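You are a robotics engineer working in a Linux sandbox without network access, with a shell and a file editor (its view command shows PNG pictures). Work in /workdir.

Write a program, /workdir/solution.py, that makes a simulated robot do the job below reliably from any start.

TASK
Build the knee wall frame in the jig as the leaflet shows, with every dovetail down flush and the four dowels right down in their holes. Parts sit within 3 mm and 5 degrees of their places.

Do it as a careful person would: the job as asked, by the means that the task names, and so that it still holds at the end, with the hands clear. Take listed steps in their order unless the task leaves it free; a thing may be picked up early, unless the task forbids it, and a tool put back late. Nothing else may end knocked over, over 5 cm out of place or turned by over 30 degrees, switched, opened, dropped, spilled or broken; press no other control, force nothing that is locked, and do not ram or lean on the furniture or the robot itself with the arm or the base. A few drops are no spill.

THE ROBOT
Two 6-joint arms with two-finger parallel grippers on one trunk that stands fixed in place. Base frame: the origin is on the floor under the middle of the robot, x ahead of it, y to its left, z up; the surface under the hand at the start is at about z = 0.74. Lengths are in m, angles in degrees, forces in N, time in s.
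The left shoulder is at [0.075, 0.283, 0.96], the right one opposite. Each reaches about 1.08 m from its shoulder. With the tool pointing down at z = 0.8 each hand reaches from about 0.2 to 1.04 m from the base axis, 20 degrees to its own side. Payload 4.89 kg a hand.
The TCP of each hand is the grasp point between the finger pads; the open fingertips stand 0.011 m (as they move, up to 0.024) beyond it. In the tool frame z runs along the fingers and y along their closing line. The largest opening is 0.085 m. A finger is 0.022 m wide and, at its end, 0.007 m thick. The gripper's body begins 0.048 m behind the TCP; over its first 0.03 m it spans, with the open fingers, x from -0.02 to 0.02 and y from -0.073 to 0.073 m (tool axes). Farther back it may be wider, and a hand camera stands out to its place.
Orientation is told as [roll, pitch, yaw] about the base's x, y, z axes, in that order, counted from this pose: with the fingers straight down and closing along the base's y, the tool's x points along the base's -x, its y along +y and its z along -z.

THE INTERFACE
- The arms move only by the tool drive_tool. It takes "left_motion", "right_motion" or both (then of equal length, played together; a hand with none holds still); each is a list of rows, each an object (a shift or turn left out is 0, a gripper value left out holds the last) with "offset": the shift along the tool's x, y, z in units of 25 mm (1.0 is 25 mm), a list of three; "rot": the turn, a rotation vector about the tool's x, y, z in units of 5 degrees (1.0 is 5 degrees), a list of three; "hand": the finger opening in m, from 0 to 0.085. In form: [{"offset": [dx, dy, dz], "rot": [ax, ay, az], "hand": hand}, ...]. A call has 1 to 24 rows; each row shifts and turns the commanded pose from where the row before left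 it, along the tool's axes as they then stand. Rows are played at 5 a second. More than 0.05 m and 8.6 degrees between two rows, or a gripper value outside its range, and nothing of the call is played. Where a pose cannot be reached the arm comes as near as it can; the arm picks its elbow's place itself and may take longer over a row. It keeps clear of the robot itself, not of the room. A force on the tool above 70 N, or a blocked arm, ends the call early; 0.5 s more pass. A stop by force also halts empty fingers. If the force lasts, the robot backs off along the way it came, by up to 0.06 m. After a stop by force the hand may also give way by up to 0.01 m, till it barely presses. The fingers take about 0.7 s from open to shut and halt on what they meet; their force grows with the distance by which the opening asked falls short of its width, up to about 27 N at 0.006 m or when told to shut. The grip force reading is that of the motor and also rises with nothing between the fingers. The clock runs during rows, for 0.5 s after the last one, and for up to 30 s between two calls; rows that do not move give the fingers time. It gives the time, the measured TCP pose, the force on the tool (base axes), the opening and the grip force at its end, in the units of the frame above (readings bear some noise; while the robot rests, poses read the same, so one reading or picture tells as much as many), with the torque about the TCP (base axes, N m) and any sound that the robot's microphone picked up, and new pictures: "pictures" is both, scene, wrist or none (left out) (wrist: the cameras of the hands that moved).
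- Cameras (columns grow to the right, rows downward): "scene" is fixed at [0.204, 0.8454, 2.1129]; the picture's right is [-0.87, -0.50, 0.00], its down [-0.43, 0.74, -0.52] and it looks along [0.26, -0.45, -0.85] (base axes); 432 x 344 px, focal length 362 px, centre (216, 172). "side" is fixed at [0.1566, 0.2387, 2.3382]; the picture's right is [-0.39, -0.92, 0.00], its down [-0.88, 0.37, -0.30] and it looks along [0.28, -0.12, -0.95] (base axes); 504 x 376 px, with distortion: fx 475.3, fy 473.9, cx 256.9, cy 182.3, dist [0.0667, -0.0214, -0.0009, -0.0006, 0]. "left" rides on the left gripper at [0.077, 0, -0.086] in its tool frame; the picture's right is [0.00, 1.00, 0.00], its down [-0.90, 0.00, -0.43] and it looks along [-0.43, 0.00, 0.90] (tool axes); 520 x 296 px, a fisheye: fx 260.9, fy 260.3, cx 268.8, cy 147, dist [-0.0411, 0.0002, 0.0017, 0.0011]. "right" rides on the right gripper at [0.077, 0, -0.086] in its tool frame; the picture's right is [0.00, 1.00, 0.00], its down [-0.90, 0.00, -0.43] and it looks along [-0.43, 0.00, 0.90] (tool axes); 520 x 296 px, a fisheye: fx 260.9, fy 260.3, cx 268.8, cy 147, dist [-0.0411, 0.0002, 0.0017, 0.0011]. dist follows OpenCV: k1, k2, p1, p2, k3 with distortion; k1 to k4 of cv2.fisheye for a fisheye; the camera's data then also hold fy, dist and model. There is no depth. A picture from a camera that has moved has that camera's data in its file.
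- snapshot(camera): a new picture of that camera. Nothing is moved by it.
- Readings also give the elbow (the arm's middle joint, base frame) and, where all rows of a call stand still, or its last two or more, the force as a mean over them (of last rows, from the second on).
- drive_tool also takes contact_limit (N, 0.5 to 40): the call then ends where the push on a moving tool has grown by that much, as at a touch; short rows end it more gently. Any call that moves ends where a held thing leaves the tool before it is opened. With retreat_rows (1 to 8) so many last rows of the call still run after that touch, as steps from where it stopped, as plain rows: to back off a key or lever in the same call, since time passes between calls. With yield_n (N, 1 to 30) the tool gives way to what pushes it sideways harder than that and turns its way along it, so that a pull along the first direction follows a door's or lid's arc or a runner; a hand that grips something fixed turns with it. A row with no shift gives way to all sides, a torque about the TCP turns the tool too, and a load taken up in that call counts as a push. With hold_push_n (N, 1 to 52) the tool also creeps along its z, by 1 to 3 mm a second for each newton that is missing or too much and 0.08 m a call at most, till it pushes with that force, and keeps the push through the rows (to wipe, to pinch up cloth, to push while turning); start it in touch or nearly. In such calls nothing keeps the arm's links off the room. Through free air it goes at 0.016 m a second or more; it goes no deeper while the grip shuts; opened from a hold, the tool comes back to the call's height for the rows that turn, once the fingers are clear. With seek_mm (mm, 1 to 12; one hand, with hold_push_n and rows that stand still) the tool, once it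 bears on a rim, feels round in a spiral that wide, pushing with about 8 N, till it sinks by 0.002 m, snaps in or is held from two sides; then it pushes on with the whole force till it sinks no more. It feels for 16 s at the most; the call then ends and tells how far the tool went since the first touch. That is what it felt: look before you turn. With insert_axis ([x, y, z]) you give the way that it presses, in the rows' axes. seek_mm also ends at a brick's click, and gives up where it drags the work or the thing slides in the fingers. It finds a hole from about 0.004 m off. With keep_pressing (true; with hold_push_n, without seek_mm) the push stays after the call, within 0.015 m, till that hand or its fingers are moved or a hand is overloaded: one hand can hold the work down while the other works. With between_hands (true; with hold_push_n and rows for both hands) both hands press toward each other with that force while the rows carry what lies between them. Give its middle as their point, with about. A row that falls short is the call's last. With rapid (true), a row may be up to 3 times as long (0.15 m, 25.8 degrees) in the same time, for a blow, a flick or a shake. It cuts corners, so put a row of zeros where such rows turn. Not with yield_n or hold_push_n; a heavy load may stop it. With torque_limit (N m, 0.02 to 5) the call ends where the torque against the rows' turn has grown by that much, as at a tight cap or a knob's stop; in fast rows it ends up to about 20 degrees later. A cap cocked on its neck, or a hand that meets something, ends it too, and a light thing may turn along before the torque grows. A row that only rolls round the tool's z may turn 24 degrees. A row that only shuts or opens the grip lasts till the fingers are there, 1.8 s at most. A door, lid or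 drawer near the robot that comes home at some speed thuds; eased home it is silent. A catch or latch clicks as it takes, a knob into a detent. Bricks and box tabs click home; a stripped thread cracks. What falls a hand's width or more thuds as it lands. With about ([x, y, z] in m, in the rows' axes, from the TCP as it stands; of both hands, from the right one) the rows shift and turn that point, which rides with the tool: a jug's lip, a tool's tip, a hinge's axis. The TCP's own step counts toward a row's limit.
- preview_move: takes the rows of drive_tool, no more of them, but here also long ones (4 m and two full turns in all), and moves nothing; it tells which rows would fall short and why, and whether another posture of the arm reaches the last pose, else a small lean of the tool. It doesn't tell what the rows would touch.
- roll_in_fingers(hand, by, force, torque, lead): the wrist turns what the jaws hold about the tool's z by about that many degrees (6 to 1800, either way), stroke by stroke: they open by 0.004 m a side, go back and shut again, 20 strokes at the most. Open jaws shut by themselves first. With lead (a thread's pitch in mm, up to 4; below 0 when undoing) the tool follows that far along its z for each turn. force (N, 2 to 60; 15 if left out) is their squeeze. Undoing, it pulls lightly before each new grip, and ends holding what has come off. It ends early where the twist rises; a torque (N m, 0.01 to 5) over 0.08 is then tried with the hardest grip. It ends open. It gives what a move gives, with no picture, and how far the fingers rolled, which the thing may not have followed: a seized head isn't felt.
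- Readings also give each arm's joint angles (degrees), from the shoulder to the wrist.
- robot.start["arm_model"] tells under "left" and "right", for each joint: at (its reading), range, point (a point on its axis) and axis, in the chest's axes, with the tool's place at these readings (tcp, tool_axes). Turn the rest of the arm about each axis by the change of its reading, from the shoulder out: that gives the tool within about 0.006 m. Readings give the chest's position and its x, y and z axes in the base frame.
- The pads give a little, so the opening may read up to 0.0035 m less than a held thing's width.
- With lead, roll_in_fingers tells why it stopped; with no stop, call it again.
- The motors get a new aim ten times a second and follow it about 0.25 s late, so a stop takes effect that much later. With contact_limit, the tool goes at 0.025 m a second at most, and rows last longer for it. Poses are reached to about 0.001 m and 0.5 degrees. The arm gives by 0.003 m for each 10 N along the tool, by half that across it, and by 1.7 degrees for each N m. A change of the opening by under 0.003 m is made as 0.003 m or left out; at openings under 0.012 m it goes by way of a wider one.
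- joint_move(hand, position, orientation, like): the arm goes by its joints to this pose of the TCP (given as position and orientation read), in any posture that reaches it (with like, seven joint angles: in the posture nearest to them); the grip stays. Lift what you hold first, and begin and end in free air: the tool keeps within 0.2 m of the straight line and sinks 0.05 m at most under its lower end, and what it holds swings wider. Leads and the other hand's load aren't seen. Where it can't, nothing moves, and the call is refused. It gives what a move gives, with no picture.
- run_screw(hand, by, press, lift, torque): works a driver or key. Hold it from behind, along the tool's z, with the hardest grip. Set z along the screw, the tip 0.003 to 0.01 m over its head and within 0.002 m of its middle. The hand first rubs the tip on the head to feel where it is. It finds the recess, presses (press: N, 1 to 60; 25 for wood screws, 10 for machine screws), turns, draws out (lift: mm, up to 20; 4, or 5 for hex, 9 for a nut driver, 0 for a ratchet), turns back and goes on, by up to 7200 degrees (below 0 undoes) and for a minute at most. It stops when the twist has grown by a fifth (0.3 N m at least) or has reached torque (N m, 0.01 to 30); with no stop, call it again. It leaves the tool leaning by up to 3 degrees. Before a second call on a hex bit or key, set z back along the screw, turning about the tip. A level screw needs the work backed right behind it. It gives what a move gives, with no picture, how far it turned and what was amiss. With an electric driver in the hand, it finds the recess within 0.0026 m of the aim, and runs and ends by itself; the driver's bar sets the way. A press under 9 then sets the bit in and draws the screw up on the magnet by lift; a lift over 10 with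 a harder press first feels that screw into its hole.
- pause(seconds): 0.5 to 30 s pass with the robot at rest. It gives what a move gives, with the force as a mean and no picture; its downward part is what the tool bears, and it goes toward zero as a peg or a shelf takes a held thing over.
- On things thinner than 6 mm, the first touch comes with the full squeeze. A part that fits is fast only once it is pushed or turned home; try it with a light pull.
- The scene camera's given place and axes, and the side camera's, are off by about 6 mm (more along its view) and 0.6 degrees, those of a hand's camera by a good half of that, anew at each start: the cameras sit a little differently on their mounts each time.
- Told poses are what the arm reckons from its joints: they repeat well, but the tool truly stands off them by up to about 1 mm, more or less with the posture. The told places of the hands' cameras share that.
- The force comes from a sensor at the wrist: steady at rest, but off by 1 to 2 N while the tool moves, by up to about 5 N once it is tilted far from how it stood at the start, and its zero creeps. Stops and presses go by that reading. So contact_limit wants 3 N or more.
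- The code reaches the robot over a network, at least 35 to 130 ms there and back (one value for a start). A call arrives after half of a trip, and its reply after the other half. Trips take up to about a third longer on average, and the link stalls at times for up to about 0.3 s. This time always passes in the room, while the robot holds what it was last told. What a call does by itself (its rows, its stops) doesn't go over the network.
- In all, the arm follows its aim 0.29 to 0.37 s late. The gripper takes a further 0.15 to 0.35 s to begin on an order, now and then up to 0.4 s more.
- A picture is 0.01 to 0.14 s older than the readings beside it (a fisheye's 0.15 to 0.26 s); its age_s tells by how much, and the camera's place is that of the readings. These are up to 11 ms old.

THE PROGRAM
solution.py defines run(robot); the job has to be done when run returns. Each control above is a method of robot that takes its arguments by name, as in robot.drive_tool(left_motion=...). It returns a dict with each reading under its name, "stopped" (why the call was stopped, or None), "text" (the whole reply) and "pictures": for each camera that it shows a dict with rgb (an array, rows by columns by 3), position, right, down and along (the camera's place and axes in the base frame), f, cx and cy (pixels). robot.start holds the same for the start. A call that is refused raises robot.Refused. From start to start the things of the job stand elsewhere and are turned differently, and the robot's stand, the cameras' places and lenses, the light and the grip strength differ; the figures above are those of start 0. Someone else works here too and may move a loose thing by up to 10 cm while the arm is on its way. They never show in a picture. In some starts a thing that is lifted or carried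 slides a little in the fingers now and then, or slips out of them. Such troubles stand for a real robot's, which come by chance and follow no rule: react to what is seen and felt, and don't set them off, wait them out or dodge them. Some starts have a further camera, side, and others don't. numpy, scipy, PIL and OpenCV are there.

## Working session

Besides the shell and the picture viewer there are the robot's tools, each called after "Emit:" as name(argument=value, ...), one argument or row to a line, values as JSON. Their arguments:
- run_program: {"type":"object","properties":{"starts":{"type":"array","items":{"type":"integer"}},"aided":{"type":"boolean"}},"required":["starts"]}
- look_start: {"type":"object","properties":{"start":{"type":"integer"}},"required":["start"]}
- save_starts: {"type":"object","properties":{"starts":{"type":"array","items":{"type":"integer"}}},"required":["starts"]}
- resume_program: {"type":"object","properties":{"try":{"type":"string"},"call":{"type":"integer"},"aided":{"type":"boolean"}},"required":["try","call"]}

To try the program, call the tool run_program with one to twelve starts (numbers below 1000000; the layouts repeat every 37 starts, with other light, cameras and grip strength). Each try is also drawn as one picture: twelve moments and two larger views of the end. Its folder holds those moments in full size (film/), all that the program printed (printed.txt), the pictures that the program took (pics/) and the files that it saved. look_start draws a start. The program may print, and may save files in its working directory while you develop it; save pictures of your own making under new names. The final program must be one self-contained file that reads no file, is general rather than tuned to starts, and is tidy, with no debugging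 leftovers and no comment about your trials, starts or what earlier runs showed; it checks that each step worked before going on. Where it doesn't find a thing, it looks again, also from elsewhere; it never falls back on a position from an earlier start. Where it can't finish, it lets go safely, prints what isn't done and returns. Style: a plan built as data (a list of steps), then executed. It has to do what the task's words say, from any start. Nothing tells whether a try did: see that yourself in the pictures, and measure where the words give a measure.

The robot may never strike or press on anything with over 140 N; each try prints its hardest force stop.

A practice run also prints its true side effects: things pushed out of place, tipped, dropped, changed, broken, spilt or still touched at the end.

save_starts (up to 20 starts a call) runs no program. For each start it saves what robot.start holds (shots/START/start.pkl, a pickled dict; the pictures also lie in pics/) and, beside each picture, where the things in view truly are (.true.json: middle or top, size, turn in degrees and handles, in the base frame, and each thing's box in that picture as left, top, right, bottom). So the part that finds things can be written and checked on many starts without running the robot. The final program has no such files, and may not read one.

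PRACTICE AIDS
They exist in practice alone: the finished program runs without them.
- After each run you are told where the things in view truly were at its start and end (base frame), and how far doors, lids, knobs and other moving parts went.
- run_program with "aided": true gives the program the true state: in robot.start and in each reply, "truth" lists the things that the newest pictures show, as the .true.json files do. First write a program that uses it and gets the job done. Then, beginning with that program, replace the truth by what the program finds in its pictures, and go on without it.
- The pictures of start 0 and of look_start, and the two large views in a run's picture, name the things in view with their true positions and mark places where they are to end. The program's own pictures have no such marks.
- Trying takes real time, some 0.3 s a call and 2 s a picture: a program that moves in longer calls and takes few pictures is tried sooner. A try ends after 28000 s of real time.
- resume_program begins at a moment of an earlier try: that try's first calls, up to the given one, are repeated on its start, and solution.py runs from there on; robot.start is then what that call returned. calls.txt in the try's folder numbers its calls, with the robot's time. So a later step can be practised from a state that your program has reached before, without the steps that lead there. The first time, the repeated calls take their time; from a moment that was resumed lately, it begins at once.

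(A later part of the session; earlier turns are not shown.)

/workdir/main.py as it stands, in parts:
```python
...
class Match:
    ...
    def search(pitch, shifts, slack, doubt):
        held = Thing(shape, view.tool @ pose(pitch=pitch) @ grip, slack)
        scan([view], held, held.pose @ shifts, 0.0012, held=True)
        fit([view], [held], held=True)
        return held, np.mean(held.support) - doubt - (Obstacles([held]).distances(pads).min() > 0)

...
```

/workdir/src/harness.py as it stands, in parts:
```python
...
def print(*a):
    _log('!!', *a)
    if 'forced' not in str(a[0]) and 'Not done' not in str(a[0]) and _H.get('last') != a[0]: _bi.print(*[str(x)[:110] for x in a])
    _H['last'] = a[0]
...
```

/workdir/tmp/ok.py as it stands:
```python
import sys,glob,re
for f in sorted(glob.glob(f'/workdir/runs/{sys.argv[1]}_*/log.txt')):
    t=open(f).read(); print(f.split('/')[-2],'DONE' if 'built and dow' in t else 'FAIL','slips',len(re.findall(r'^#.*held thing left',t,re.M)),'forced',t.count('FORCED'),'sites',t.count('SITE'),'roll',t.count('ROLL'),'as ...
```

Emit:
run_program(
  starts=[181,182,183,184,185,186,187,188,189,190,191,192],
  aided=true,
)

```text
start 181: the program ran to its end; ended at 796 s after 384 calls; force stops 0; side effects: none; picture: runs/029_start181/film.png
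truly, at the start (base frame, m): wall plate middle [0.564, 0.266, 0.772], turned -178.0 degrees; wall plate middle [0.612, -0.36, 0.772], turned -3.0 degrees; end stud middle [0.457, 0.354, 0.772], turned -179.0 degrees; end stud middle [0.453, -0.46, 0.772], turned -3.0 degrees; jamb stud middle [0.43, 0.565, 0.772], turned -5.0 degrees; jamb stud middle [0.492, -0.536, 0.772], turned 0.0 degrees; hatch rail middle [0.42, 0.436, 0.772], turned -5.0 degrees; hatch rail middle [0.629, -0.613, 0.772], turned 170.0 degrees; dovetailed nogging middle [0.609, 0.429, 0.771], turned -172.0 degrees; dovetailed nogging middle [0.853, -0.462, 0.771], turned -32.0 degrees; jack stud middle [0.731, 0.37, 0.771], turned 45.0 degrees; jack stud middle [0.39, -0.634, 0.771], turned 162.0 degrees; locating dowel middle [0.795, -0.113, 0.777], turned -90.0 degrees; locating dowel middle [0.795, -0.158, 0.777], turned -90.0 degrees; locating dowel middle [0.795, -0.203, 0.777], turned -90.0 degrees; locating dowel middle [0.795, -0.248, 0.777], turned -90.0 degrees
truly, at the end (base frame, m): wall plate middle [0.344, -0.05, 0.784], turned -90.0 degrees; wall plate middle [0.706, -0.051, 0.784], turned 90.0 degrees; end stud middle [0.526, 0.171, 0.784], turned 0.0 degrees; end stud middle [0.525, -0.271, 0.784], turned 180.0 degrees; jamb stud middle [0.526, 0.051, 0.784], turned 0.0 degrees; jamb stud middle [0.525, -0.152, 0.784], turned 180.0 degrees; hatch rail middle [0.438, -0.05, 0.784], turned -90.0 degrees; hatch rail middle [0.614, -0.051, 0.784], turned 90.0 degrees; dovetailed nogging middle [0.526, 0.111, 0.783], turned -90.0 degrees; dovetailed nogging middle [0.525, -0.211, 0.783], turned 90.0 degrees; jack stud middle [0.66, -0.051, 0.783], turned 0.0 degrees;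 jack stud middle [0.39, -0.05, 0.783], turned 180.0 degrees; locating dowel middle [0.336, 0.111, 0.807], turned -50.0 degrees; locating dowel middle [0.714, 0.11, 0.807], turned -90.0 degrees; locating dowel middle [0.714, -0.212, 0.807], turned -90.0 degrees; locating dowel middle [0.336, -0.211, 0.807], turned -90.0 degrees
Setback: the left arm was stopped: stopped in row 4 (left hand): the held thing left the tool; the commanded pose is now the measured one.
The frame is built and dowelled.

start 182: the program ran to its end; ended at 2280 s after 1004 calls; force stops 0; side effects: knee dowel4 on the floor; picture: runs/029_start182/film.png
truly, at the start (base frame, m): wall plate middle [0.558, 0.262, 0.772], turned 177.0 degrees; wall plate middle [0.588, -0.353, 0.772], turned -3.0 degrees; end stud middle [0.501, 0.404, 0.772], turned 3.0 degrees; end stud middle [0.509, -0.45, 0.772], turned 1.0 degrees; jamb stud middle [0.492, 0.336, 0.772], turned 0.0 degrees; jamb stud middle [0.53, -0.52, 0.772], turned 0.0 degrees; hatch rail middle [0.424, 0.563, 0.772], turned 168.0 degrees; hatch rail middle [0.672, -0.634, 0.772], turned 148.0 degrees; dovetailed nogging middle [0.659, 0.528, 0.771], turned 82.0 degrees; dovetailed nogging middle [0.915, -0.362, 0.771], turned 8.0 degrees; jack stud middle [0.714, 0.404, 0.771], turned 91.0 degrees; jack stud middle [0.474, -0.622, 0.771], turned 125.0 degrees; locating dowel middle [0.845, -0.113, 0.777], turned -90.0 degrees; locating dowel middle [0.845, -0.158, 0.777], turned -90.0 degrees; locating dowel middle [0.845, -0.203, 0.777], turned -90.0 degrees; locating dowel middle [0.845, -0.248, 0.777], turned -90.0 degrees
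truly, at the end (base frame, m): wall plate middle [0.394, -0.05, 0.784], turned -90.0 degrees; wall plate middle [0.756, -0.05, 0.784], turned 90.0 degrees; end stud middle [0.574, 0.171, 0.784], turned 0.0 degrees; end stud middle [0.575, -0.271, 0.784], turned -180.0 degrees; jamb stud middle [0.575, 0.051, 0.784], turned 0.0 degrees; jamb stud middle [0.575, -0.151, 0.784], turned -180.0 degrees; hatch rail middle [0.487, -0.05, 0.784], turned -90.0 degrees; hatch rail middle [0.663, -0.049, 0.784], turned 90.0 degrees; dovetailed nogging middle [0.575, 0.111, 0.783], turned -90.0 degrees; dovetailed nogging middle [0.575, -0.211, 0.783], turned 90.0 degrees; jack stud middle [0.71, -0.05, 0.783], turned 0.0 degrees; jack stud middle [0.44, -0.05, 0.783], turned -180.0 degrees; locating dowel middle [0.765, 0.111, 0.807], turned -70.0 degrees; locating dowel middle [0.386, -0.211, 0.807], turned -110.0 degrees
Setback: the nogging has shifted too far in the fingers.
Setback: the left arm was stopped: stopped in row 6 (left hand): the held thing left the tool; the commanded pose is now the measured one.
Setback: the right arm was stopped: stopped in row 5 (right hand): the held thing left the tool; the commanded pose is now the measured one.
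Setback: no dowel is to be seen.
Setback: no dowel is to be seen.
Setback: no dowel is to be seen.
Not done: dowel at (-0.189, +0.161) in the jig.

start 183: the program ran to its end; ended at 1494 s after 670 calls; force stops 0; side effects: none; picture: runs/029_start183/film.png
truly, at the start (base frame, m): wall plate middle [0.507, 0.344, 0.772], turned 179.0 degrees; wall plate middle [0.562, -0.283, 0.772], turned 0.0 degrees; end stud middle [0.547, 0.507, 0.772], turned 0.0 degrees; end stud middle [0.477, -0.343, 0.772], turned 0.0 degrees; jamb stud middle [0.527, 0.424, 0.772], turned -6.0 degrees; jamb stud middle [0.449, -0.414, 0.772], turned -4.0 degrees; hatch rail middle [0.485, 0.58, 0.772], turned -6.0 degrees; hatch rail middle [0.555, -0.535, 0.772], turned -32.0 degrees; dovetailed nogging middle [0.456, 0.663, 0.771], turned -18.0 degrees; dovetailed nogging middle [0.759, -0.42, 0.771], turned 78.0 degrees; jack stud middle [0.8, 0.565, 0.771], turned 104.0 degrees; jack stud middle [0.379, -0.551, 0.771], turned -40.0 degrees; locating dowel middle [0.795, -0.013, 0.777], turned -90.0 degrees; locating dowel middle [0.795, -0.058, 0.777], turned -90.0 degrees; locating dowel middle [0.795, -0.103, 0.777], turned -90.0 degrees; locating dowel middle [0.795, -0.148, 0.777], turned -90.0 degrees
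truly, at the end (base frame, m): wall plate middle [0.344, 0.05, 0.784], turned -90.0 degrees; wall plate middle [0.706, 0.05, 0.784], turned 90.0 degrees; end stud middle [0.525, 0.271, 0.784], turned 0.0 degrees; end stud middle [0.526, -0.171, 0.784], turned -180.0 degrees; jamb stud middle [0.525, 0.151, 0.784], turned 0.0 degrees; jamb stud middle [0.525, -0.051, 0.784], turned -180.0 degrees; hatch rail middle [0.613, 0.05, 0.784], turned 90.0 degrees; hatch rail middle [0.437, 0.05, 0.784], turned -90.0 degrees; dovetailed nogging middle [0.525, 0.21, 0.783], turned 90.0 degrees; dovetailed nogging middle [0.525, -0.111, 0.783], turned -90.0 degrees; jack stud middle [0.659, 0.05, 0.783], turned -180.0 degrees; jack stud middle [0.39, 0.05, 0.783], turned 0.0 degrees; locating dowel middle [0.714, 0.211, 0.807], turned -90.0 degrees; locating dowel middle [0.335, 0.211, 0.807], turned -90.0 degrees; locating dowel middle [0.714, -0.111, 0.807], turned -90.0 degrees; locating dowel middle [0.336, -0.111, 0.807], turned -90.0 degrees
Setback: the left arm was stopped: stopped in row 5 (left hand): the held thing left the tool; the commanded pose is now the measured one.
Setback: the right arm was stopped: stopped in row 5 (right hand): the held thing left the tool; the commanded pose is now the measured one.
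Setback: the nogging has shifted too far in the fingers.
Setback: the right arm was stopped: stopped in row 4 (right hand): the held thing left the tool; the commanded pose is now the measured one.
Setback: the hatch rail is not in the fingers.
The frame is built and dowelled.

start 184: the program ran to its end; ended at 1030 s after 465 calls; force stops 0; side effects: none; picture: runs/029_start184/film.png
truly, at the start (base frame, m): wall plate middle [0.56, 0.452, 0.772], turned 177.0 degrees; wall plate middle [0.643, -0.176, 0.772], turned 0.0 degrees; end stud middle [0.52, 0.614, 0.772], turned 1.0 degrees; end stud middle [0.548, -0.248, 0.772], turned -2.0 degrees; jamb stud middle [0.498, 0.541, 0.772], turned -5.0 degrees; jamb stud middle [0.51, -0.308, 0.772], turned 0.0 degrees; hatch rail middle [0.461, 0.724, 0.772], turned -31.0 degrees; hatch rail middle [0.672, -0.438, 0.772], turned 27.0 degrees; dovetailed nogging middle [0.697, 0.762, 0.771], turned -147.0 degrees; dovetailed nogging middle [0.959, -0.039, 0.771], turned 153.0 degrees; jack stud middle [0.761, 0.648, 0.771], turned 139.0 degrees; jack stud middle [0.474, -0.42, 0.771], turned 142.0 degrees; locating dowel middle [0.845, 0.087, 0.777], turned -90.0 degrees; locating dowel middle [0.845, 0.042, 0.777], turned -90.0 degrees; locating dowel middle [0.845, -0.003, 0.777], turned -90.0 degrees; locating dowel middle [0.845, -0.048, 0.777], turned -90.0 degrees
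truly, at the end (base frame, m): wall plate middle [0.756, 0.15, 0.784], turned 90.0 degrees; wall plate middle [0.394, 0.15, 0.784], turned -90.0 degrees; end stud middle [0.574, 0.371, 0.784], turned 0.0 degrees; end stud middle [0.575, -0.071, 0.784], turned 180.0 degrees; jamb stud middle [0.574, 0.251, 0.784], turned 0.0 degrees; jamb stud middle [0.575, 0.049, 0.784], turned 180.0 degrees; hatch rail middle [0.487, 0.15, 0.784], turned -90.0 degrees; hatch rail middle [0.663, 0.15, 0.784], turned 90.0 degrees; dovetailed nogging middle [0.575, 0.311, 0.783], turned -90.0 degrees; dovetailed nogging middle [0.575, -0.011, 0.783], turned 90.0 degrees; jack stud middle [0.71, 0.15, 0.783], turned 180.0 degrees; jack stud middle [0.44, 0.15, 0.783], turned -180.0 degrees; locating dowel middle [0.764, 0.311, 0.807], turned -90.0 degrees; locating dowel middle [0.764, -0.011, 0.807], turned -90.0 degrees; locating dowel middle [0.386, 0.312, 0.807], turned -90.0 degrees; locating dowel middle [0.386, -0.01, 0.807], turned -14.0 degrees
Setback: the left arm was stopped: stopped in row 13 (left hand): the held thing left the tool; the commanded pose is now the measured one.
Setback: the right arm was stopped: stopped in row 12 (right hand): the held thing left the tool; the commanded pose is now the measured one.
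The frame is built and dowelled.

start 185: the program ran to its end; ended at 729 s after 343 calls; force stops 0; side effects: none; picture: runs/029_start185/film.png
truly, at the start (base frame, m): wall plate middle [0.565, 0.362, 0.772], turned -180.0 degrees; wall plate middle [0.556, -0.24, 0.772], turned 0.0 degrees; end stud middle [0.52, 0.513, 0.772], turned 0.0 degrees; end stud middle [0.551, -0.316, 0.772], turned -177.0 degrees; jamb stud middle [0.596, 0.436, 0.772], turned 5.0 degrees; jamb stud middle [0.527, -0.411, 0.772], turned 1.0 degrees; hatch rail middle [0.435, 0.631, 0.772], turned 177.0 degrees; hatch rail middle [0.609, -0.555, 0.772], turned 131.0 degrees; dovetailed nogging middle [0.779, 0.635, 0.771], turned 76.0 degrees; dovetailed nogging middle [0.889, -0.348, 0.771], turned -179.0 degrees; jack stud middle [0.635, 0.605, 0.771], turned -174.0 degrees; jack stud middle [0.375, -0.528, 0.771], turned -130.0 degrees; locating dowel middle [0.845, -0.013, 0.777], turned -90.0 degrees; locating dowel middle [0.845, -0.058, 0.777], turned -90.0 degrees; locating dowel middle [0.845, -0.103, 0.777], turned -90.0 degrees; locating dowel middle [0.845, -0.148, 0.777], turned -90.0 degrees
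truly, at the end (base frame, m): wall plate middle [0.756, 0.05, 0.784], turned 90.0 degrees; wall plate middle [0.394, 0.05, 0.784], turned -90.0 degrees; end stud middle [0.575, 0.271, 0.784], turned 0.0 degrees; end stud middle [0.575, -0.171, 0.784], turned 180.0 degrees; jamb stud middle [0.575, 0.151, 0.784], turned 0.0 degrees; jamb stud middle [0.575, -0.051, 0.784], turned -180.0 degrees; hatch rail middle [0.487, 0.05, 0.784], turned -90.0 degrees; hatch rail middle [0.663, 0.05, 0.784], turned 90.0 degrees; dovetailed nogging middle [0.575, 0.212, 0.783], turned -90.0 degrees; dovetailed nogging middle [0.575, -0.111, 0.783], turned 90.0 degrees; jack stud middle [0.709, 0.05, 0.783], turned -180.0 degrees; jack stud middle [0.44, 0.05, 0.783], turned 180.0 degrees; locating dowel middle [0.764, 0.211, 0.807], turned -89.0 degrees; locating dowel middle [0.386, 0.211, 0.807], turned -90.0 degrees; locating dowel middle [0.764, -0.111, 0.807], turned -90.0 degrees; locating dowel middle [0.386, -0.111, 0.807], turned -90.0 degrees
The frame is built and dowelled.

start 186: the program ran to its end; ended at 743 s after 354 calls; force stops 0; side effects: none; picture: runs/029_start186/film.png
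truly, at the start (base frame, m): wall plate middle [0.539, 0.42, 0.772], turned 177.0 degrees; wall plate middle [0.623, -0.236, 0.772], turned 0.0 degrees; end stud middle [0.454, 0.538, 0.772], turned 1.0 degrees; end stud middle [0.48, -0.297, 0.772], turned 0.0 degrees; jamb stud middle [0.653, 0.724, 0.772], turned 1.0 degrees; jamb stud middle [0.467, -0.365, 0.772], turned -3.0 degrees; hatch rail middle [0.368, 0.686, 0.772], turned 147.0 degrees; hatch rail middle [0.776, -0.413, 0.772], turned -164.0 degrees; dovetailed nogging middle [0.714, 0.596, 0.771], turned -2.0 degrees; dovetailed nogging middle [0.757, -0.307, 0.771], turned -168.0 degrees; jack stud middle [0.644, 0.659, 0.771], turned 174.0 degrees; jack stud middle [0.562, -0.491, 0.771], turned -153.0 degrees; locating dowel middle [0.795, 0.037, 0.777], turned -90.0 degrees; locating dowel middle [0.795, -0.008, 0.777], turned -90.0 degrees; locating dowel middle [0.795, -0.053, 0.777], turned -90.0 degrees; locating dowel middle [0.795, -0.098, 0.777], turned -90.0 degrees
truly, at the end (base frame, m): wall plate middle [0.344, 0.1, 0.784], turned -90.0 degrees; wall plate middle [0.706, 0.1, 0.784], turned 90.0 degrees; end stud middle [0.524, 0.321, 0.784], turned 0.0 degrees; end stud middle [0.526, -0.121, 0.784], turned 180.0 degrees; jamb stud middle [0.525, 0.201, 0.784], turned 0.0 degrees; jamb stud middle [0.526, -0.001, 0.784], turned 180.0 degrees; hatch rail middle [0.613, 0.099, 0.784], turned 90.0 degrees; hatch rail middle [0.437, 0.1, 0.784], turned -90.0 degrees; dovetailed nogging middle [0.525, 0.261, 0.783], turned -90.0 degrees; dovetailed nogging middle [0.526, -0.061, 0.783], turned 90.0 degrees; jack stud middle [0.659, 0.1, 0.783], turned 180.0 degrees; jack stud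 middle [0.39, 0.1, 0.783], turned 180.0 degrees; locating dowel middle [0.714, 0.261, 0.807], turned -90.0 degrees; locating dowel middle [0.335, 0.261, 0.807], turned -90.0 degrees; locating dowel middle [0.714, -0.061, 0.807], turned -90.0 degrees; locating dowel middle [0.336, -0.061, 0.807], turned -90.0 degrees
The frame is built and dowelled.

start 187: the program ran to its end; ended at 791 s after 352 calls; force stops 0; side effects: none; picture: runs/029_start187/film.png
truly, at the start (base frame, m): wall plate middle [0.636, 0.307, 0.772], turned -179.0 degrees; wall plate middle [0.606, -0.323, 0.772], turned 1.0 degrees; end stud middle [0.529, 0.465, 0.772], turned 5.0 degrees; end stud middle [0.552, -0.387, 0.772], turned -3.0 degrees; jamb stud middle [0.569, 0.375, 0.772], turned 4.0 degrees; jamb stud middle [0.589, -0.463, 0.772], turned 3.0 degrees; hatch rail middle [0.552, 0.614, 0.772], turned -1.0 degrees; hatch rail middle [0.651, -0.595, 0.772], turned -178.0 degrees; dovetailed nogging middle [0.737, 0.602, 0.771], turned 135.0 degrees; dovetailed nogging middle [0.855, -0.467, 0.771], turned -14.0 degrees; jack stud middle [0.86, 0.571, 0.771], turned 73.0 degrees; jack stud middle [0.455, -0.578, 0.771], turned 124.0 degrees; locating dowel middle [0.895, -0.063, 0.777], turned -90.0 degrees; locating dowel middle [0.895, -0.108, 0.777], turned -90.0 degrees; locating dowel middle [0.895, -0.153, 0.777], turned -90.0 degrees; locating dowel middle [0.895, -0.198, 0.777], turned -90.0 degrees
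truly, at the end (base frame, m): wall plate middle [0.806, 0.0, 0.784], turned 90.0 degrees; wall plate middle [0.444, 0.0, 0.784], turned -90.0 degrees; end stud middle [0.625, 0.221, 0.784], turned 0.0 degrees; end stud middle [0.625, -0.221, 0.784], turned -180.0 degrees; jamb stud middle [0.625, 0.101, 0.784], turned 0.0 degrees; jamb stud middle [0.625, -0.101, 0.784], turned 180.0 degrees; hatch rail middle [0.537, 0.0, 0.784], turned -90.0 degrees; hatch rail middle [0.713, 0.0, 0.784], turned 90.0 degrees; dovetailed nogging middle [0.625, 0.16, 0.783], turned -90.0 degrees; dovetailed nogging middle [0.625, -0.162, 0.783], turned 90.0 degrees; jack stud middle [0.76, 0.0, 0.783], turned 0.0 degrees; jack stud middle [0.49, 0.0, 0.783], turned 180.0 degrees; locating dowel middle [0.814, 0.161, 0.807], turned -90.0 degrees; locating dowel middle [0.436, 0.161, 0.807], turned -70.0 degrees; locating dowel middle [0.814, -0.161, 0.807], turned -90.0 degrees; locating dowel middle [0.436, -0.161, 0.807], turned -90.0 degrees
The frame is built and dowelled.

start 188: the program ran to its end; ended at 797 s after 362 calls; force stops 0; side effects: none; picture: runs/029_start188/film.png
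truly, at the start (base frame, m): wall plate middle [0.658, 0.262, 0.772], turned -174.0 degrees; wall plate middle [0.723, -0.349, 0.772], turned -178.0 degrees; end stud middle [0.605, 0.432, 0.772], turned 0.0 degrees; end stud middle [0.608, -0.437, 0.772], turned -2.0 degrees; jamb stud middle [0.594, 0.349, 0.772], turned 2.0 degrees; jamb stud middle [0.66, -0.508, 0.772], turned 0.0 degrees; hatch rail middle [0.626, 0.524, 0.772], turned -176.0 degrees; hatch rail middle [0.621, -0.686, 0.772], turned -2.0 degrees; dovetailed nogging middle [0.826, 0.476, 0.771], turned -83.0 degrees; dovetailed nogging middle [0.488, -0.591, 0.771], turned -165.0 degrees; jack stud middle [0.902, 0.511, 0.771], turned -80.0 degrees; jack stud middle [0.684, -0.601, 0.771], turned -171.0 degrees; locating dowel middle [0.945, -0.113, 0.777], turned -90.0 degrees; locating dowel middle [0.945, -0.158, 0.777], turned -90.0 degrees; locating dowel middle [0.945, -0.203, 0.777], turned -90.0 degrees; locating dowel middle [0.945, -0.248, 0.777], turned -90.0 degrees
truly, at the end (base frame, m): wall plate middle [0.494, -0.05, 0.784], turned -90.0 degrees; wall plate middle [0.856, -0.05, 0.784], turned 90.0 degrees; end stud middle [0.675, 0.171, 0.784], turned 0.0 degrees; end stud middle [0.674, -0.271, 0.784], turned -180.0 degrees; jamb stud middle [0.675, 0.051, 0.784], turned 0.0 degrees; jamb stud middle [0.675, -0.151, 0.784], turned -180.0 degrees; hatch rail middle [0.587, -0.05, 0.784], turned -90.0 degrees; hatch rail middle [0.763, -0.05, 0.784], turned 90.0 degrees; dovetailed nogging middle [0.675, 0.111, 0.783], turned 90.0 degrees; dovetailed nogging middle [0.675, -0.211, 0.783], turned -90.0 degrees; jack stud middle [0.809, -0.05, 0.783], turned 0.0 degrees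; jack stud middle [0.54, -0.05, 0.783], turned 180.0 degrees; locating dowel middle [0.864, 0.111, 0.807], turned -90.0 degrees; locating dowel middle [0.485, 0.111, 0.807], turned -90.0 degrees; locating dowel middle [0.864, -0.211, 0.807], turned -91.0 degrees; locating dowel middle [0.486, -0.211, 0.807], turned -90.0 degrees
The frame is built and dowelled.

start 189: the program ran to its end; ended at 765 s after 357 calls; force stops 0; side effects: none; picture: runs/029_start189/film.png
truly, at the start (base frame, m): wall plate middle [0.613, 0.416, 0.772], turned -174.0 degrees; wall plate middle [0.59, -0.205, 0.772], turned 1.0 degrees; end stud middle [0.527, 0.581, 0.772], turned -1.0 degrees; end stud middle [0.498, -0.274, 0.772], turned 0.0 degrees; jamb stud middle [0.524, 0.501, 0.772], turned 1.0 degrees; jamb stud middle [0.519, -0.356, 0.772], turned -1.0 degrees; hatch rail middle [0.598, 0.701, 0.772], turned -3.0 degrees; hatch rail middle [0.665, -0.424, 0.772], turned -4.0 degrees; dovetailed nogging middle [0.833, 0.685, 0.771], turned -102.0 degrees; dovetailed nogging middle [0.905, -0.274, 0.771], turned 132.0 degrees; jack stud middle [0.793, 0.528, 0.771], turned 169.0 degrees; jack stud middle [0.47, -0.461, 0.771], turned -66.0 degrees; locating dowel middle [0.845, 0.037, 0.777], turned -90.0 degrees; locating dowel middle [0.845, -0.008, 0.777], turned -90.0 degrees; locating dowel middle [0.845, -0.053, 0.777], turned -90.0 degrees; locating dowel middle [0.845, -0.098, 0.777], turned -90.0 degrees
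truly, at the end (base frame, m): wall plate middle [0.394, 0.1, 0.784], turned -90.0 degrees; wall plate middle [0.756, 0.1, 0.784], turned 90.0 degrees; end stud middle [0.575, 0.321, 0.784], turned 0.0 degrees; end stud middle [0.576, -0.122, 0.784], turned -180.0 degrees; jamb stud middle [0.575, 0.201, 0.784], turned 0.0 degrees; jamb stud middle [0.575, -0.002, 0.784], turned -180.0 degrees; hatch rail middle [0.487, 0.099, 0.784], turned -90.0 degrees; hatch rail middle [0.662, 0.1, 0.784], turned 90.0 degrees; dovetailed nogging middle [0.575, 0.26, 0.783], turned -90.0 degrees; dovetailed nogging middle [0.576, -0.062, 0.783], turned -90.0 degrees; jack stud middle [0.709, 0.1, 0.783], turned 180.0 degrees; jack stud middle [0.441, 0.1, 0.783], turned 0.0 degrees; locating dowel middle [0.764, 0.261, 0.807], turned -90.0 degrees; locating dowel middle [0.386, 0.261, 0.807], turned -90.0 degrees; locating dowel middle [0.765, -0.061, 0.807], turned -90.0 degrees; locating dowel middle [0.386, -0.061, 0.807], turned -90.0 degrees
The frame is built and dowelled.

start 190: the program ran to its end; ended at 810 s after 353 calls; force stops 0; side effects: none; picture: runs/029_start190/film.png
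truly, at the start (base frame, m): wall plate middle [0.718, 0.3, 0.772], turned 180.0 degrees; wall plate middle [0.753, -0.305, 0.772], turned -4.0 degrees; end stud middle [0.613, 0.453, 0.772], turned -1.0 degrees; end stud middle [0.631, -0.4, 0.772], turned 0.0 degrees; jamb stud middle [0.642, 0.373, 0.772], turned -2.0 degrees; jamb stud middle [0.593, -0.465, 0.772], turned 3.0 degrees; hatch rail middle [0.597, 0.607, 0.772], turned 47.0 degrees; hatch rail middle [0.753, -0.584, 0.772], turned 162.0 degrees; dovetailed nogging middle [0.879, 0.563, 0.771], turned 148.0 degrees; dovetailed nogging middle [0.874, -0.457, 0.771], turned 177.0 degrees; jack stud middle [0.917, 0.417, 0.771], turned -36.0 degrees; jack stud middle [0.559, -0.558, 0.771], turned 111.0 degrees; locating dowel middle [0.945, -0.063, 0.777], turned -90.0 degrees; locating dowel middle [0.945, -0.108, 0.777], turned -90.0 degrees; locating dowel middle [0.945, -0.153, 0.777], turned -90.0 degrees; locating dowel middle [0.945, -0.198, 0.777], turned -90.0 degrees
truly, at the end (base frame, m): wall plate middle [0.494, -0.001, 0.784], turned -90.0 degrees; wall plate middle [0.856, 0.0, 0.784], turned 90.0 degrees; end stud middle [0.675, 0.22, 0.784], turned 0.0 degrees; end stud middle [0.675, -0.221, 0.784], turned -180.0 degrees; jamb stud middle [0.675, 0.101, 0.784], turned 0.0 degrees; jamb stud middle [0.676, -0.102, 0.784], turned -180.0 degrees; hatch rail middle [0.763, -0.001, 0.784], turned 90.0 degrees; hatch rail middle [0.588, -0.001, 0.784], turned -90.0 degrees; dovetailed nogging middle [0.675, 0.161, 0.783], turned -90.0 degrees; dovetailed nogging middle [0.676, -0.161, 0.783], turned -90.0 degrees; jack stud middle [0.809, 0.0, 0.783], turned 0.0 degrees; jack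 stud middle [0.542, -0.001, 0.783], turned -180.0 degrees; locating dowel middle [0.864, 0.161, 0.807], turned -90.0 degrees; locating dowel middle [0.485, 0.161, 0.807], turned -91.0 degrees; locating dowel middle [0.864, -0.161, 0.807], turned -90.0 degrees; locating dowel middle [0.486, -0.162, 0.807], turned -90.0 degrees
The frame is built and dowelled.

start 191: the program ran to its end; ended at 872 s after 404 calls; force stops 0; side effects: none; picture: runs/029_start191/film.png
truly, at the start (base frame, m): wall plate middle [0.697, 0.254, 0.772], turned -180.0 degrees; wall plate middle [0.677, -0.352, 0.772], turned 1.0 degrees; end stud middle [0.63, 0.42, 0.772], turned 0.0 degrees; end stud middle [0.598, -0.425, 0.772], turned -3.0 degrees; jamb stud middle [0.694, 0.34, 0.772], turned -8.0 degrees; jamb stud middle [0.631, -0.508, 0.772], turned 2.0 degrees; hatch rail middle [0.542, 0.483, 0.772], turned -176.0 degrees; hatch rail middle [0.695, -0.627, 0.772], turned 4.0 degrees; dovetailed nogging middle [0.76, 0.519, 0.771], turned 27.0 degrees; dovetailed nogging middle [1.096, -0.267, 0.771], turned 44.0 degrees; jack stud middle [0.893, 0.543, 0.771], turned -79.0 degrees; jack stud middle [0.508, -0.594, 0.771], turned 19.0 degrees; locating dowel middle [0.945, -0.113, 0.777], turned -90.0 degrees; locating dowel middle [0.945, -0.158, 0.777], turned -90.0 degrees; locating dowel middle [0.945, -0.203, 0.777], turned -90.0 degrees; locating dowel middle [0.945, -0.248, 0.777], turned -90.0 degrees
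truly, at the end (base frame, m): wall plate middle [0.494, -0.049, 0.784], turned -90.0 degrees; wall plate middle [0.856, -0.049, 0.784], turned 90.0 degrees; end stud middle [0.674, 0.172, 0.784], turned 0.0 degrees; end stud middle [0.675, -0.27, 0.784], turned -180.0 degrees; jamb stud middle [0.674, 0.052, 0.784], turned 0.0 degrees; jamb stud middle [0.675, -0.151, 0.784], turned -180.0 degrees; hatch rail middle [0.587, -0.049, 0.784], turned -90.0 degrees; hatch rail middle [0.762, -0.05, 0.784], turned 90.0 degrees; dovetailed nogging middle [0.675, 0.111, 0.783], turned -90.0 degrees; dovetailed nogging middle [0.675, -0.21, 0.783], turned 90.0 degrees; jack stud middle [0.808, -0.049, 0.783], turned 0.0 degrees; jack stud middle [0.541, -0.049, 0.783], turned 0.0 degrees; locating dowel middle [0.864, 0.112, 0.807], turned -103.0 degrees; locating dowel middle [0.486, 0.112, 0.807], turned -63.0 degrees; locating dowel middle [0.864, -0.21, 0.807], turned -90.0 degrees; locating dowel middle [0.486, -0.211, 0.807], turned -89.0 degrees
Setback: the right arm was stopped: stopped in row 14 (right hand): the held thing left the tool; the commanded pose is now the measured one.
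Setback: the hatch rail is no longer where it was.
The frame is built and dowelled.

start 192: the program ran to its end; ended at 1251 s after 591 calls; force stops 0; side effects: none; picture: runs/029_start192/film.png
truly, at the start (base frame, m): wall plate middle [0.565, 0.345, 0.772], turned -180.0 degrees; wall plate middle [0.577, -0.249, 0.772], turned 1.0 degrees; end stud middle [0.522, 0.51, 0.772], turned 0.0 degrees; end stud middle [0.551, -0.334, 0.772], turned 178.0 degrees; jamb stud middle [0.535, 0.446, 0.772], turned -1.0 degrees; jamb stud middle [0.521, -0.413, 0.772], turned 2.0 degrees; hatch rail middle [0.439, 0.622, 0.772], turned 28.0 degrees; hatch rail middle [0.577, -0.542, 0.772], turned -11.0 degrees; dovetailed nogging middle [0.612, 0.645, 0.771], turned -134.0 degrees; dovetailed nogging middle [0.849, -0.459, 0.771], turned -158.0 degrees; jack stud middle [0.848, 0.595, 0.771], turned -36.0 degrees; jack stud middle [0.413, -0.524, 0.771], turned -121.0 degrees; locating dowel middle [0.845, -0.013, 0.777], turned -90.0 degrees; locating dowel middle [0.845, -0.058, 0.777], turned -90.0 degrees; locating dowel middle [0.845, -0.103, 0.777], turned -90.0 degrees; locating dowel middle [0.845, -0.148, 0.777], turned -90.0 degrees
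truly, at the end (base frame, m): wall plate middle [0.394, 0.051, 0.784], turned -90.0 degrees; wall plate middle [0.756, 0.05, 0.784], turned 90.0 degrees; end stud middle [0.575, 0.271, 0.784], turned 0.0 degrees; end stud middle [0.575, -0.17, 0.784], turned 180.0 degrees; jamb stud middle [0.575, 0.151, 0.784], turned 0.0 degrees; jamb stud middle [0.575, -0.05, 0.784], turned 180.0 degrees; hatch rail middle [0.663, 0.05, 0.784], turned 90.0 degrees; hatch rail middle [0.487, 0.051, 0.784], turned -90.0 degrees; dovetailed nogging middle [0.575, 0.211, 0.783], turned 90.0 degrees; dovetailed nogging middle [0.575, -0.111, 0.783], turned -90.0 degrees; jack stud middle [0.709, 0.049, 0.783], turned 0.0 degrees; jack stud middle [0.44, 0.051, 0.783], turned 0.0 degrees; locating dowel middle [0.764, 0.211, 0.807], turned -90.0 degrees; locating dowel middle [0.386, 0.212, 0.807], turned -110.0 degrees; locating dowel middle [0.764, -0.111, 0.807], turned -90.0 degrees; locating dowel middle [0.386, -0.11, 0.807], turned -89.0 degrees
Setback: the right arm was stopped: stopped in row 5 (right hand): the held thing left the tool; the commanded pose is now the measured one.
Setback: the right arm was stopped: stopped in row 5 (right hand): the held thing left the tool; the commanded pose is now the measured one.
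Setback: the jack stud has shifted too far in the fingers.
Setback: the left arm was stopped: stopped in row 6 (left hand): the held thing left the tool; the commanded pose is now the measured one.
Setback: the right arm was stopped: stopped in row 3 (right hand): the held thing left the tool; the commanded pose is now the measured one.
The frame is built and dowelled.
```

```bash
cd /workdir; python3 tmp/ok.py 029; f=runs/029_start182/log.txt; grep -n "!!\|^== dowel\|ROLL\|ASIDE\|SLIDE" $f | cut -c1-160; n=$(grep -n "^== dowel" $f | head -1 | cut -d: -f1); awk -v n=$n 'NR>=n' $f | grep -v "^#.* pic" | head -120 | cut -c1-200 | grep -n "left the tool\|route\|found\|truth\|SITE\|^=="
```

```text
029_start181 DONE slips 1 forced 0 sites 1 roll 0 aside 0 slide 0 ['cpu 30']
029_start182 FAIL slips 2 forced 0 sites 43 roll 0 aside 0 slide 0 ['cpu 116']
029_start183 DONE slips 3 forced 0 sites 11 roll 3 aside 4 slide 0 ['cpu 110']
029_start184 DONE slips 2 forced 0 sites 4 roll 1 aside 1 slide 0 ['cpu 57']
029_start185 DONE slips 0 forced 0 sites 0 roll 0 aside 0 slide 0 ['cpu 30']
029_start186 DONE slips 0 forced 0 sites 0 roll 0 aside 0 slide 0 ['cpu 31']
029_start187 DONE slips 0 forced 0 sites 0 roll 0 aside 0 slide 0 ['cpu 30']
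029_start188 DONE slips 0 forced 0 sites 0 roll 0 aside 0 slide 0 ['cpu 35']
029_start189 DONE slips 0 forced 0 sites 0 roll 0 aside 0 slide 0 ['cpu 34']
029_start190 DONE slips 0 forced 0 sites 0 roll 0 aside 0 slide 0 ['cpu 40']
029_start191 DONE slips 1 forced 0 sites 2 roll 0 aside 0 slide 0 ['cpu 36']
029_start192 DONE slips 4 forced 0 sites 8 roll 2 aside 2 slide 0 ['cpu 71']
241:!! Setback: the nogging has shifted too far in the fingers.
390:!! Setback: the left arm was stopped: stopped in row 6 (left hand): the held thing left the tool; the commanded pose is now the measured one.
463:== dowel at (-0.189, -0.161) in the jig
474:!! Setback: the right arm was stopped: stopped in row 5 (right hand): the held thing left the tool; the commanded pose is now the measured one.
477:== dowel at (-0.189, -0.161) in the jig
656:== dowel at (+0.189, -0.161) in the jig
815:== dowel at (+0.189, +0.161) in the jig
972:== dowel at (-0.189, +0.161) in the jig
1110:!! Setback: no dowel is to be seen.
1111:== dowel at (-0.189, +0.161) in the jig
1233:!! Setback: no dowel is to be seen.
1234:== dowel at (-0.189, +0.161) in the jig
1235:!! Setback: no dowel is to be seen.
1237:!! Not done: dowel at (-0.189, +0.161) in the jig.
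1:== dowel at (-0.189, -0.161) in the jig
2:   route dowel right cost 25 open 0.028 grip [-0.0 0.0 1.5][180.0 0.0 180.0] grasp [845.3 -247.6 811.5][-0.0 -0.0 0.0] seat [386.2 -211.1 840.0][-0.0 -0.0 0.0]
10:#354 r t790 n5 [825.8 -339.2 922.9] [-0.2 0.1 0.0] F[0.5 -0.3 0.5] T[0.04 0.07 0.01] g0.0  stopped in row 5 (right hand): the held thing left the tool; the commanded pose is now the measured one
11:!! Setback: the right arm was stopped: stopped in row 5 (right hand): the held thing left the tool; the commanded pose is now the measured one.
14:== dowel at (-0.189, -0.161) in the jig
17:   SITE [825.9 -339.2 922.9]
25:   found  unknown [] missing ['dowel']
26:   SITE [795.2 -229.8 815.1]
35:   found  unknown [] missing ['dowel']
36:   SITE [795.4 -569.8 815.1]
44:   found  unknown [] missing ['dowel']
45:   SITE [495.2 -230.0 815.0]
54:   found  unknown [] missing ['dowel']
55:   SITE [495.4 -570.0 815.0]
65:   found  unknown [] missing ['dowel']
66:   SITE [794.9 130.2 815.0]
76:   found  unknown [] missing ['dowel']
77:   truth {('leaflet', (0.977, 0.206, 0.873), -89.0, 0)}
78:   SITE [494.9 130.0 814.9]
87:   found  unknown [] missing ['dowel']
88:   SITE [794.6 470.2 815.0]
97:   found  unknown [] missing ['dowel']
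98:   SITE [494.6 470.0 814.9]
107:   found  unknown [] missing ['dowel']
108:   route dowel right cost 27 open 0.028 grip [-0.0 0.0 1.5][180.0 0.0 180.0] grasp [845.1 -202.7 811.5][0.0 0.0 20.0] seat [386.2 -211.1 840.0][-0.0 -0.0 0.0]
```

```bash
cd /workdir; cat > tmp/dd.py <<'E'
import glob,re,numpy as np
rows=[]
for f in sorted(glob.glob('runs/*/log.txt')):
    L=open(f).read().split('\n'); cur=None; prev=None
    for i,l in enumerate(L):
        if l.startswith('   route '): cur=l.split()[1]
        m=re.match(r'#\d+ [lr] t\d+ n\d+ \[([-\d. ]+)\]',l)
        if m:
            p=np.array(m.group(1).split(),float)
            if cur and cur.startswith('dowel') and ('held thing left' in l) and 'FORCED' not in ''.join(L[i-2:i+2]):
                end=None
                for k in L[i+1:i+200]:
                    t=re.findall(r"\('locat[^']*', [\[(]([-\d., ]+)[\])], ([-\d.]+), (\d+)\)",k)
                    t=[x for x in t if int(x[2])>30]
                    if t: end=t[0]; break
                    if k.startswith('   route'): break
                d=np.linalg.norm(np.array(end[0].split(','),float)[:2]*1000-p[:2]) if end else -1
                print(f.split('/')[1],cur,'from',prev,'at',p,re.search(r'row \d+',l).group(0),l.split()[3],'->',end,round(d))
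            prev=p
E
python3 tmp/dd.py; cat src/harness.py
```

```text
011_start7 dowel from [846.1 -57.5 921.4] at [743.2   6.5 920.8] row 5 n19 -> ('0.792, 0.014, 0.758', '-174.0', '90') 49
012_start25 dowel from [ 845.8 -109.2  841.7] at [ 846.6 -108.1  907.5] row 4 n5 -> None -1
016_start14 dowel/lying from [880.8 -95.8 827. ] at [880.8 -95.6 868.9] row 3 n5 -> ('0.863, -0.097, 0.767', '32.0', '72') 18
017_start28 dowel from [842.6 -61.2 924. ] at [829.7  72.3 924.6] row 5 n9 -> ('0.843, 0.047, 0.746', '-7.0', '90') 29
017_start28 dowel/lying from [800.  323.7 874.1] at [800.3 323.1 830.2] row 4 n4 -> ('0.801, 0.323, 0.746', '-90.0', '90') 1
018_start6 dowel from [ 942.5 -247.5  922.9] at [ 922.  -339.6  924.1] row 5 n5 -> ('0.971, -0.333, 0.746', '-132.0', '90') 49
019_start10 dowel from [ 825.7 -339.1  921.7] at [ 692.6 -339.9  920.8] row 5 n16 -> None -1
019_start31 dowel from [ 872.9 -190.5  923.7] at [ 762.4 -190.4  922.9] row 4 n16 -> None -1
020_start110 dowel from [825.2 -11.1 921.8] at [764.9 -11.5 891.1] row 5 n5 -> ('0.82, -0.027, 0.774', '-114.0', '85') 57
020_start110 dowel/lying from [ 773.8 -199.9  767.1] at [ 773.9 -199.7  797. ] row 5 n5 -> ('0.794, -0.187, 0.746', '121.0', '90') 24
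021_start116 dowel from [ 922.5 -290.   923.3] at [ 483.5 -291.3  922.3] row 16 n16 -> None -1
022_start132 dowel from [878.  -98.4 925.1] at [873.5 118.1 924. ] row 8 n14 -> ('0.885, 0.098, 0.746', '-59.0', '90') 23
023_start142 dowel/lying from [798.6 462.3 765.5] at [798.7 462.2 795.6] row 5 n5 -> ('0.798, 0.429, 0.746', '-180.0', '90') 33
025_start147 dowel from [842.   -2.6 923.3] at [830.2 242.7 924. ] row 9 n16 -> ('0.831, 0.226, 0.746', '4.0', '90') 17
025_start158 dowel from [ 845.  -202.6  840.8] at [ 844.9 -202.7  898.4] row 4 n6 -> None -1
027_start173 dowel from [842.4 -63.2 843.2] at [842.2 -63.3 904.6] row 4 n6 -> None -1
027_start179 dowel from [873.6 389.  922.1] at [616.1 390.1 921.2] row 9 n16 -> ('0.678, 0.431, 0.746', '-170.0', '90') 74
029_start182 dowel from [ 845.6 -247.4  921.7] at [ 825.8 -339.2  922.9] row 5 n5 -> None -1
029_start184 dowel from [ 825.1 -140.8  922.4] at [ 495.  -140.8  922.1] row 12 n16 -> ('0.507, -0.17, 0.746', '-99.0', '90') 32

# ---- dev harness: forced drops
_H = dict(rows=None, n=0)
_rng = None
_drive0 = Arm._drive
def _drive(s, rows, **o):
    if _H['rows'] is not None and not o and 'offset' in rows[0]:
        if _H['rows'] < len(rows):
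            k = _H['rows']; _H['rows'] = None; rows = [dict(r) for r in rows[:k + 4]]
            spin = _rng.normal(size=3) * (0.4, 0.3, 0.0)
            for r in rows[max(k - 1, 0):k + 2]:
                v = np.add(r['rot'], spin); r['rot'] = (v * min(1, 1.7 / (np.linalg.norm(v) + 1e-9))).tolist()
            rows[max(k - 1, 0)]['hand'] = min(s.reading('finger_gap') + 0.02, 0.085)
            _drive0(s, rows); _drive0(s, [{'hand': 0}, {}, {}]); _log('   FORCED DROP'); return 'forced'
        _H['rows'] -= len(rows)
    return _drive0(s, rows, **o)
Arm._drive = _drive
_carry0 = Builder.carry
_dropped = Counter()
def _carry(s):
    global _rng
    if _rng is None: _rng = np.random.default_rng(int(abs(s.bench.jig.pose[:2, 3].sum()) * 1e7) + SEED)
    st = s.todo[0]; r = s.carrying
    if _dropped[st] < REPEAT and s.is_bound_for(r, st) and not r.setbacks:
        _dropped[st] += 1
        if _rng.random() < CHANCE.get(st.shape, CHANCE.get(None, 0)):
            way = [r.held] + (s.bench.way_round(r, r.held[:3, 3]) if st.shape is DOWEL else [r.seat])
            d = np.linalg.norm(np.diff([m[:2, 3] for m in way], axis=0), axis=1).sum()
            _H['rows'] = int(_rng.integers(5, 10) if _rng.random() < 0.35 else _rng.integers(10, 12 + d / 0.03))
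    try: return _carry0(s)
    finally: _H['rows'] = None
Builder.carry = _carry
def _attempt(s, step, old=Builder.attempt):
    ok = old(s, step)
    if not ok: _log('!! GAVE UP'); _bi.print('GAVE UP', step)
    return ok
Builder.attempt = _attempt
ATTEMPTS, SEARCHES, REPEAT = 8, 1, 1
def print(*a):
    _log('!!', *a)
    if 'forced' not in str(a[0]) and 'Not done' not in str(a[0]) and _H.get('last') != a[0]: _bi.print(*[str(x)[:110] for x in a])
    _H['last'] = a[0]
_sort0 = Builder.sort_out
def _sort(s, part):
    try: return _sort0(s, part)
    except Setback as e:
        if 'no way' in str(e):
            _H['n'] += 1
            if _H['n'] > 1: s.searches = 9
        raise
Builder.sort_out = _sort
```

```bash
cd /workdir; cat src/c_arm.py; sed -n 463,476p runs/029_start182/log.txt | cut -c1-200
```

```text
# ---------------------------------------------------------------- arms

class Setback(Exception):
    """A step did not go as it should."""


def backed_off(tool, distance):
    return tool @ pose(z=-distance)


def yaw_and_lean(tool):
    """Splits the tool's orientation into a turn about the vertical and a lean (a rotation vector)."""
    _, _, z, w = Rotation.from_matrix((tool @ FINGERS_DOWN)[:3, :3]).as_quat()
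    yaw = np.degrees(2 * np.arctan2(z, w))
    return yaw, twist_between(pose(yaw=yaw), tool @ FINGERS_DOWN)[3:]


class Arm:
    """One arm with its gripper and camera. Both arms share the robot's latest reply."""

    def __init__(self, robot, name, reply):
        self.robot, self.name, self.reply = robot, name, reply
        self.side = 1 if name == "left" else -1
        self.camera = Camera(np.eye(4), np.ones(3))
        model = robot.start["arm_model"][name]
        self.real_joints = np.any(model["axis"], axis=1)
        self.axes = unit(np.array(model["axis"])[self.real_joints])
        self.pivots = np.array(model["point"])[self.real_joints] + reply["chest position"]
        self.rest = np.array(model["at"])[self.real_joints]
        self.limits = np.array(model["range"])[self.real_joints] + (4, -4)
        self.limits[2, 0] = 18
        self.rest_tool = compose(np.array(model["tool_axes"]).T, np.add(model["tcp"], reply["chest position"]))

    def reading(self, name):
        return self.reply[f"{self.name}_{name}"]

    @property
    def tool(self):
        return pose(*self.reading("position"), *self.reading("orientation")) @ FINGERS_DOWN

    def joints_for(self, tool):
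        """Joint angles for a tool pose, and whether they reach it with the arm clear of the table."""
        joints, weight = self.rest.copy(), np.array([1, 1, 1, 0.005, 0.005, 0.005])
        for _ in range(30):
            chain, axes, pivots = np.eye(4), [], []
            for axis, pivot, angle in zip(self.axes, self.pivots, joints - self.rest):
                axes.append(chain[:3, :3] @ axis)
                pivots.append(apply(chain, pivot))
                turn = cv2.Rodrigues(axis * np.radians(angle))[0]
                chain = chain @ compose(turn, pivot - turn @ pivot)
            now = chain @ self.rest_tool
            error = (twist_between(now, tool).reshape(2, 3) @ now[:3, :3].T).ravel() * weight
            if np.abs(error).max() < 2e-4:
                break
            jacobian = np.c_[np.radians(np.cross(axes, now[:3, 3] - pivots)), axes].T * weight[:, None]
            change = np.linalg.solve(jacobian.T @ jacobian + 3e-8 * np.eye(6), jacobian.T @ error)
            joints += change * min(1, 30 / np.abs(change).max())
            joints[2] = max(joints[2], 3)
        joints[5] = wrap(joints[5])
        within = np.all((joints > self.limits[:, 0]) & (joints < self.limits[:, 1]))
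        return joints, bool(within and np.min(pivots[:5], axis=0)[2] > LOWEST_WRIST and np.abs(error).max() < 2e-4)

    def stretch(self, tool):
        """How far the wrist is from the shoulder; infinite where it is too near the trunk or the other arm."""
        wrist = tool[:3, 3] - HAND_LENGTH * tool[:3, 2]
        clear = wrist[0] > max(NEAREST_WRIST, 0.03 - self.side * wrist[1])
        return np.linalg.norm(wrist - self.pivots[0]) if clear else np.inf

    def reaches(self, *tools):
        return (all(self.stretch(tool) < FULL_STRETCH for tool in tools)
                and all(self.joints_for(tool)[1] for tool in tools))

    def _line(self, start, goal, stride):
        """Poses on a straight line, turning the way round that the last joint allows."""
        (yaw, lean), (goal_yaw, goal_lean) = yaw_and_lean(start), yaw_and_lean(goal)
        sense = -np.sign(self.axes[5] @ self.rest_tool[:3, 2])
        wrist_turn = sense * (self.joints_for(goal)[0][5] - self.joints_for(start)[0][5])
        turn, shift = wrist_turn + wrap(goal_yaw - yaw - wrist_turn), goal[:3, 3] - start[:3, 3]
        count = max(np.linalg.norm(shift) / stride, np.hypot(turn, np.linalg.norm(goal_lean - lean)) / 7.5, 1)
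        return [pose(*start[:3, 3] + k * shift, yaw=yaw + k * turn)
                @ twisted(np.r_[0, 0, 0, lean + k * (goal_lean - lean)]) @ FINGERS_DOWN
                for k in np.linspace(0, 1, int(np.ceil(count)) + 1)[1:]]

    def path(self, goals, stride):
        poses = [self.tool]
        for goal in goals:
            poses += self._line(poses[-1], goal, stride)
        return poses

    def _drive(self, rows, **options):
        try:
            self.reply.update(self.robot.drive_tool(**{f"{self.name}_motion": rows}, **options))
        except self.robot.Refused as refusal:
            raise Setback(f"the {self.name} arm refused a move: {refusal}") from refusal
        return self.reply["stopped"]

    def _follow(self, goals, stride, opening=None, **options):
        """Goes through the goals and tells why it stopped early, if it did."""
        path = self.path(goals, stride)
        twists = [twist_between(*pair) for pair in zip(path, path[1:] + path[-1:])]
        rows = [{"offset": (twist[:3] / 0.025).tolist(), "rot": (twist[3:] / 5).tolist()} for twist in twists]
        if opening is not None:
            rows[0]["hand"] = opening
        for first in range(0, len(rows), 24):
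            stopped = self._drive(rows[first:first + 24], **options)
            if stopped:
                return stopped
        return None

    def move(self, *goals, stride=0.04, opening=None):
        stopped = self._follow(goals, stride, opening)
        if stopped:
            raise Setback(f"the {self.name} arm was stopped: {stopped}")

    def settle(self, goal):
        """Moves to the goal and takes up what error is left."""
        for _ in range(3):
            self.move(goal, stride=0.02)
            error = np.abs(twist_between(self.tool, goal))
            if error[:3].max() < 0.0007 and error[3:].max() < 0.4:
                return
        if error[:3].max() > 0.003 or error[3:].max() > 1.5:
            raise Setback(f"the {self.name} arm does not get to its goal")

    def feel(self, *goals, force, stride=0.003):
        """Moves gently through the goals and tells whether something stopped it."""
        return bool(self._follow(goals, stride, contact_limit=force))

    def set_fingers(self, opening):
        self._drive([{"hand": opening}, {}])

    def look(self):
        self._drive([{}], pictures="wrist")
        return View(self.camera, self.reply["pictures"][self.name], self.tool, self.reading("finger_gap"))

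    def rise(self):
        """Draws the empty hand back along its fingers and takes it up, drawn in where its reach demands."""
        if self.tool[2, 3] < TRAVEL_HEIGHT - 0.01:
            clear = backed_off(self.tool, min(0.05, TRAVEL_HEIGHT - self.tool[2, 3]))
            goal = raised(clear, TRAVEL_HEIGHT - clear[2, 3])
            while not self.reaches(goal) and goal[0, 3] > 0.6:
                goal = pose(x=-0.02) @ goal
            self.move(clear, goal)
== dowel at (-0.189, -0.161) in the jig
   route dowel right cost 25 open 0.028 grip [-0.0 0.0 1.5][180.0 0.0 180.0] grasp [845.3 -247.6 811.5][-0.0 -0.0 0.0] seat [386.2 -211.1 840.0][-0.0 -0.0 0.0]
#347 r t776 n13 [844.7 -248.7 952.5] [0.0 -0.2 0.0] F[0.0 0.0 0.9] T[-0.01 0.02 0.01] g28.1  
#348 pic right [('locat', [0.845, -0.203, 0.777], -90.0, 0), ('locat', [0.845, -0.248, 0.777], -90.0, 0)]
   fit  dowel moved [-0.02 0.23 0.00 -0.00 0.00 -0.00] sup [0.98 0.98] [845.2 -247.4 810.0][-0.0 0.0 -0.0] 
#349 r t780 n6 [845.4 -247.3 856.3] [0.0 0.0 0.1] F[0.3 -0.4 1.0] T[0.07 0.04 0.02] g28.1  
#350 r t782 n10 [845.8 -247.5 812.1] [0.0 0.0 0.1] F[0.4 -0.5 0.8] T[0.07 0.08 0.01] g28.1 {'contact_limit': 8} 
#351 r t784 n2 [845.8 -247.5 812.1] [0.0 0.0 0.1] F[0.3 -0.4 1.0] T[0.07 0.06 0.01] g11.9  
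#352 r t786 n5 [845.5 -247.5 841.4] [0.0 0.0 0.1] F[0.3 -0.5 0.1] T[0.08 0.06 -0.01] g11.9  
#353 r t788 n6 [845.6 -247.4 921.7] [0.0 0.0 0.0] F[0.0 -0.5 0.4] T[0.08 0.00 0.00] g11.9  
#354 r t790 n5 [825.8 -339.2 922.9] [-0.2 0.1 0.0] F[0.5 -0.3 0.5] T[0.04 0.07 0.01] g0.0  stopped in row 5 (right hand): the held thing left the tool; the commanded pose is now the measured one
!! Setback: the right arm was stopped: stopped in row 5 (right hand): the held thing left the tool; the commanded pose is now the measured one.
#355 r t791 n2 [825.9 -339.2 922.9] [-0.3 0.2 0.0] F[0.3 -0.1 0.7] T[0.02 0.05 0.01] g0.0  
#356 r t793 n2 [825.9 -339.2 922.9] [-0.3 0.2 0.0] F[0.2 -0.2 0.6] T[0.04 0.04 0.01] g28.1  
```

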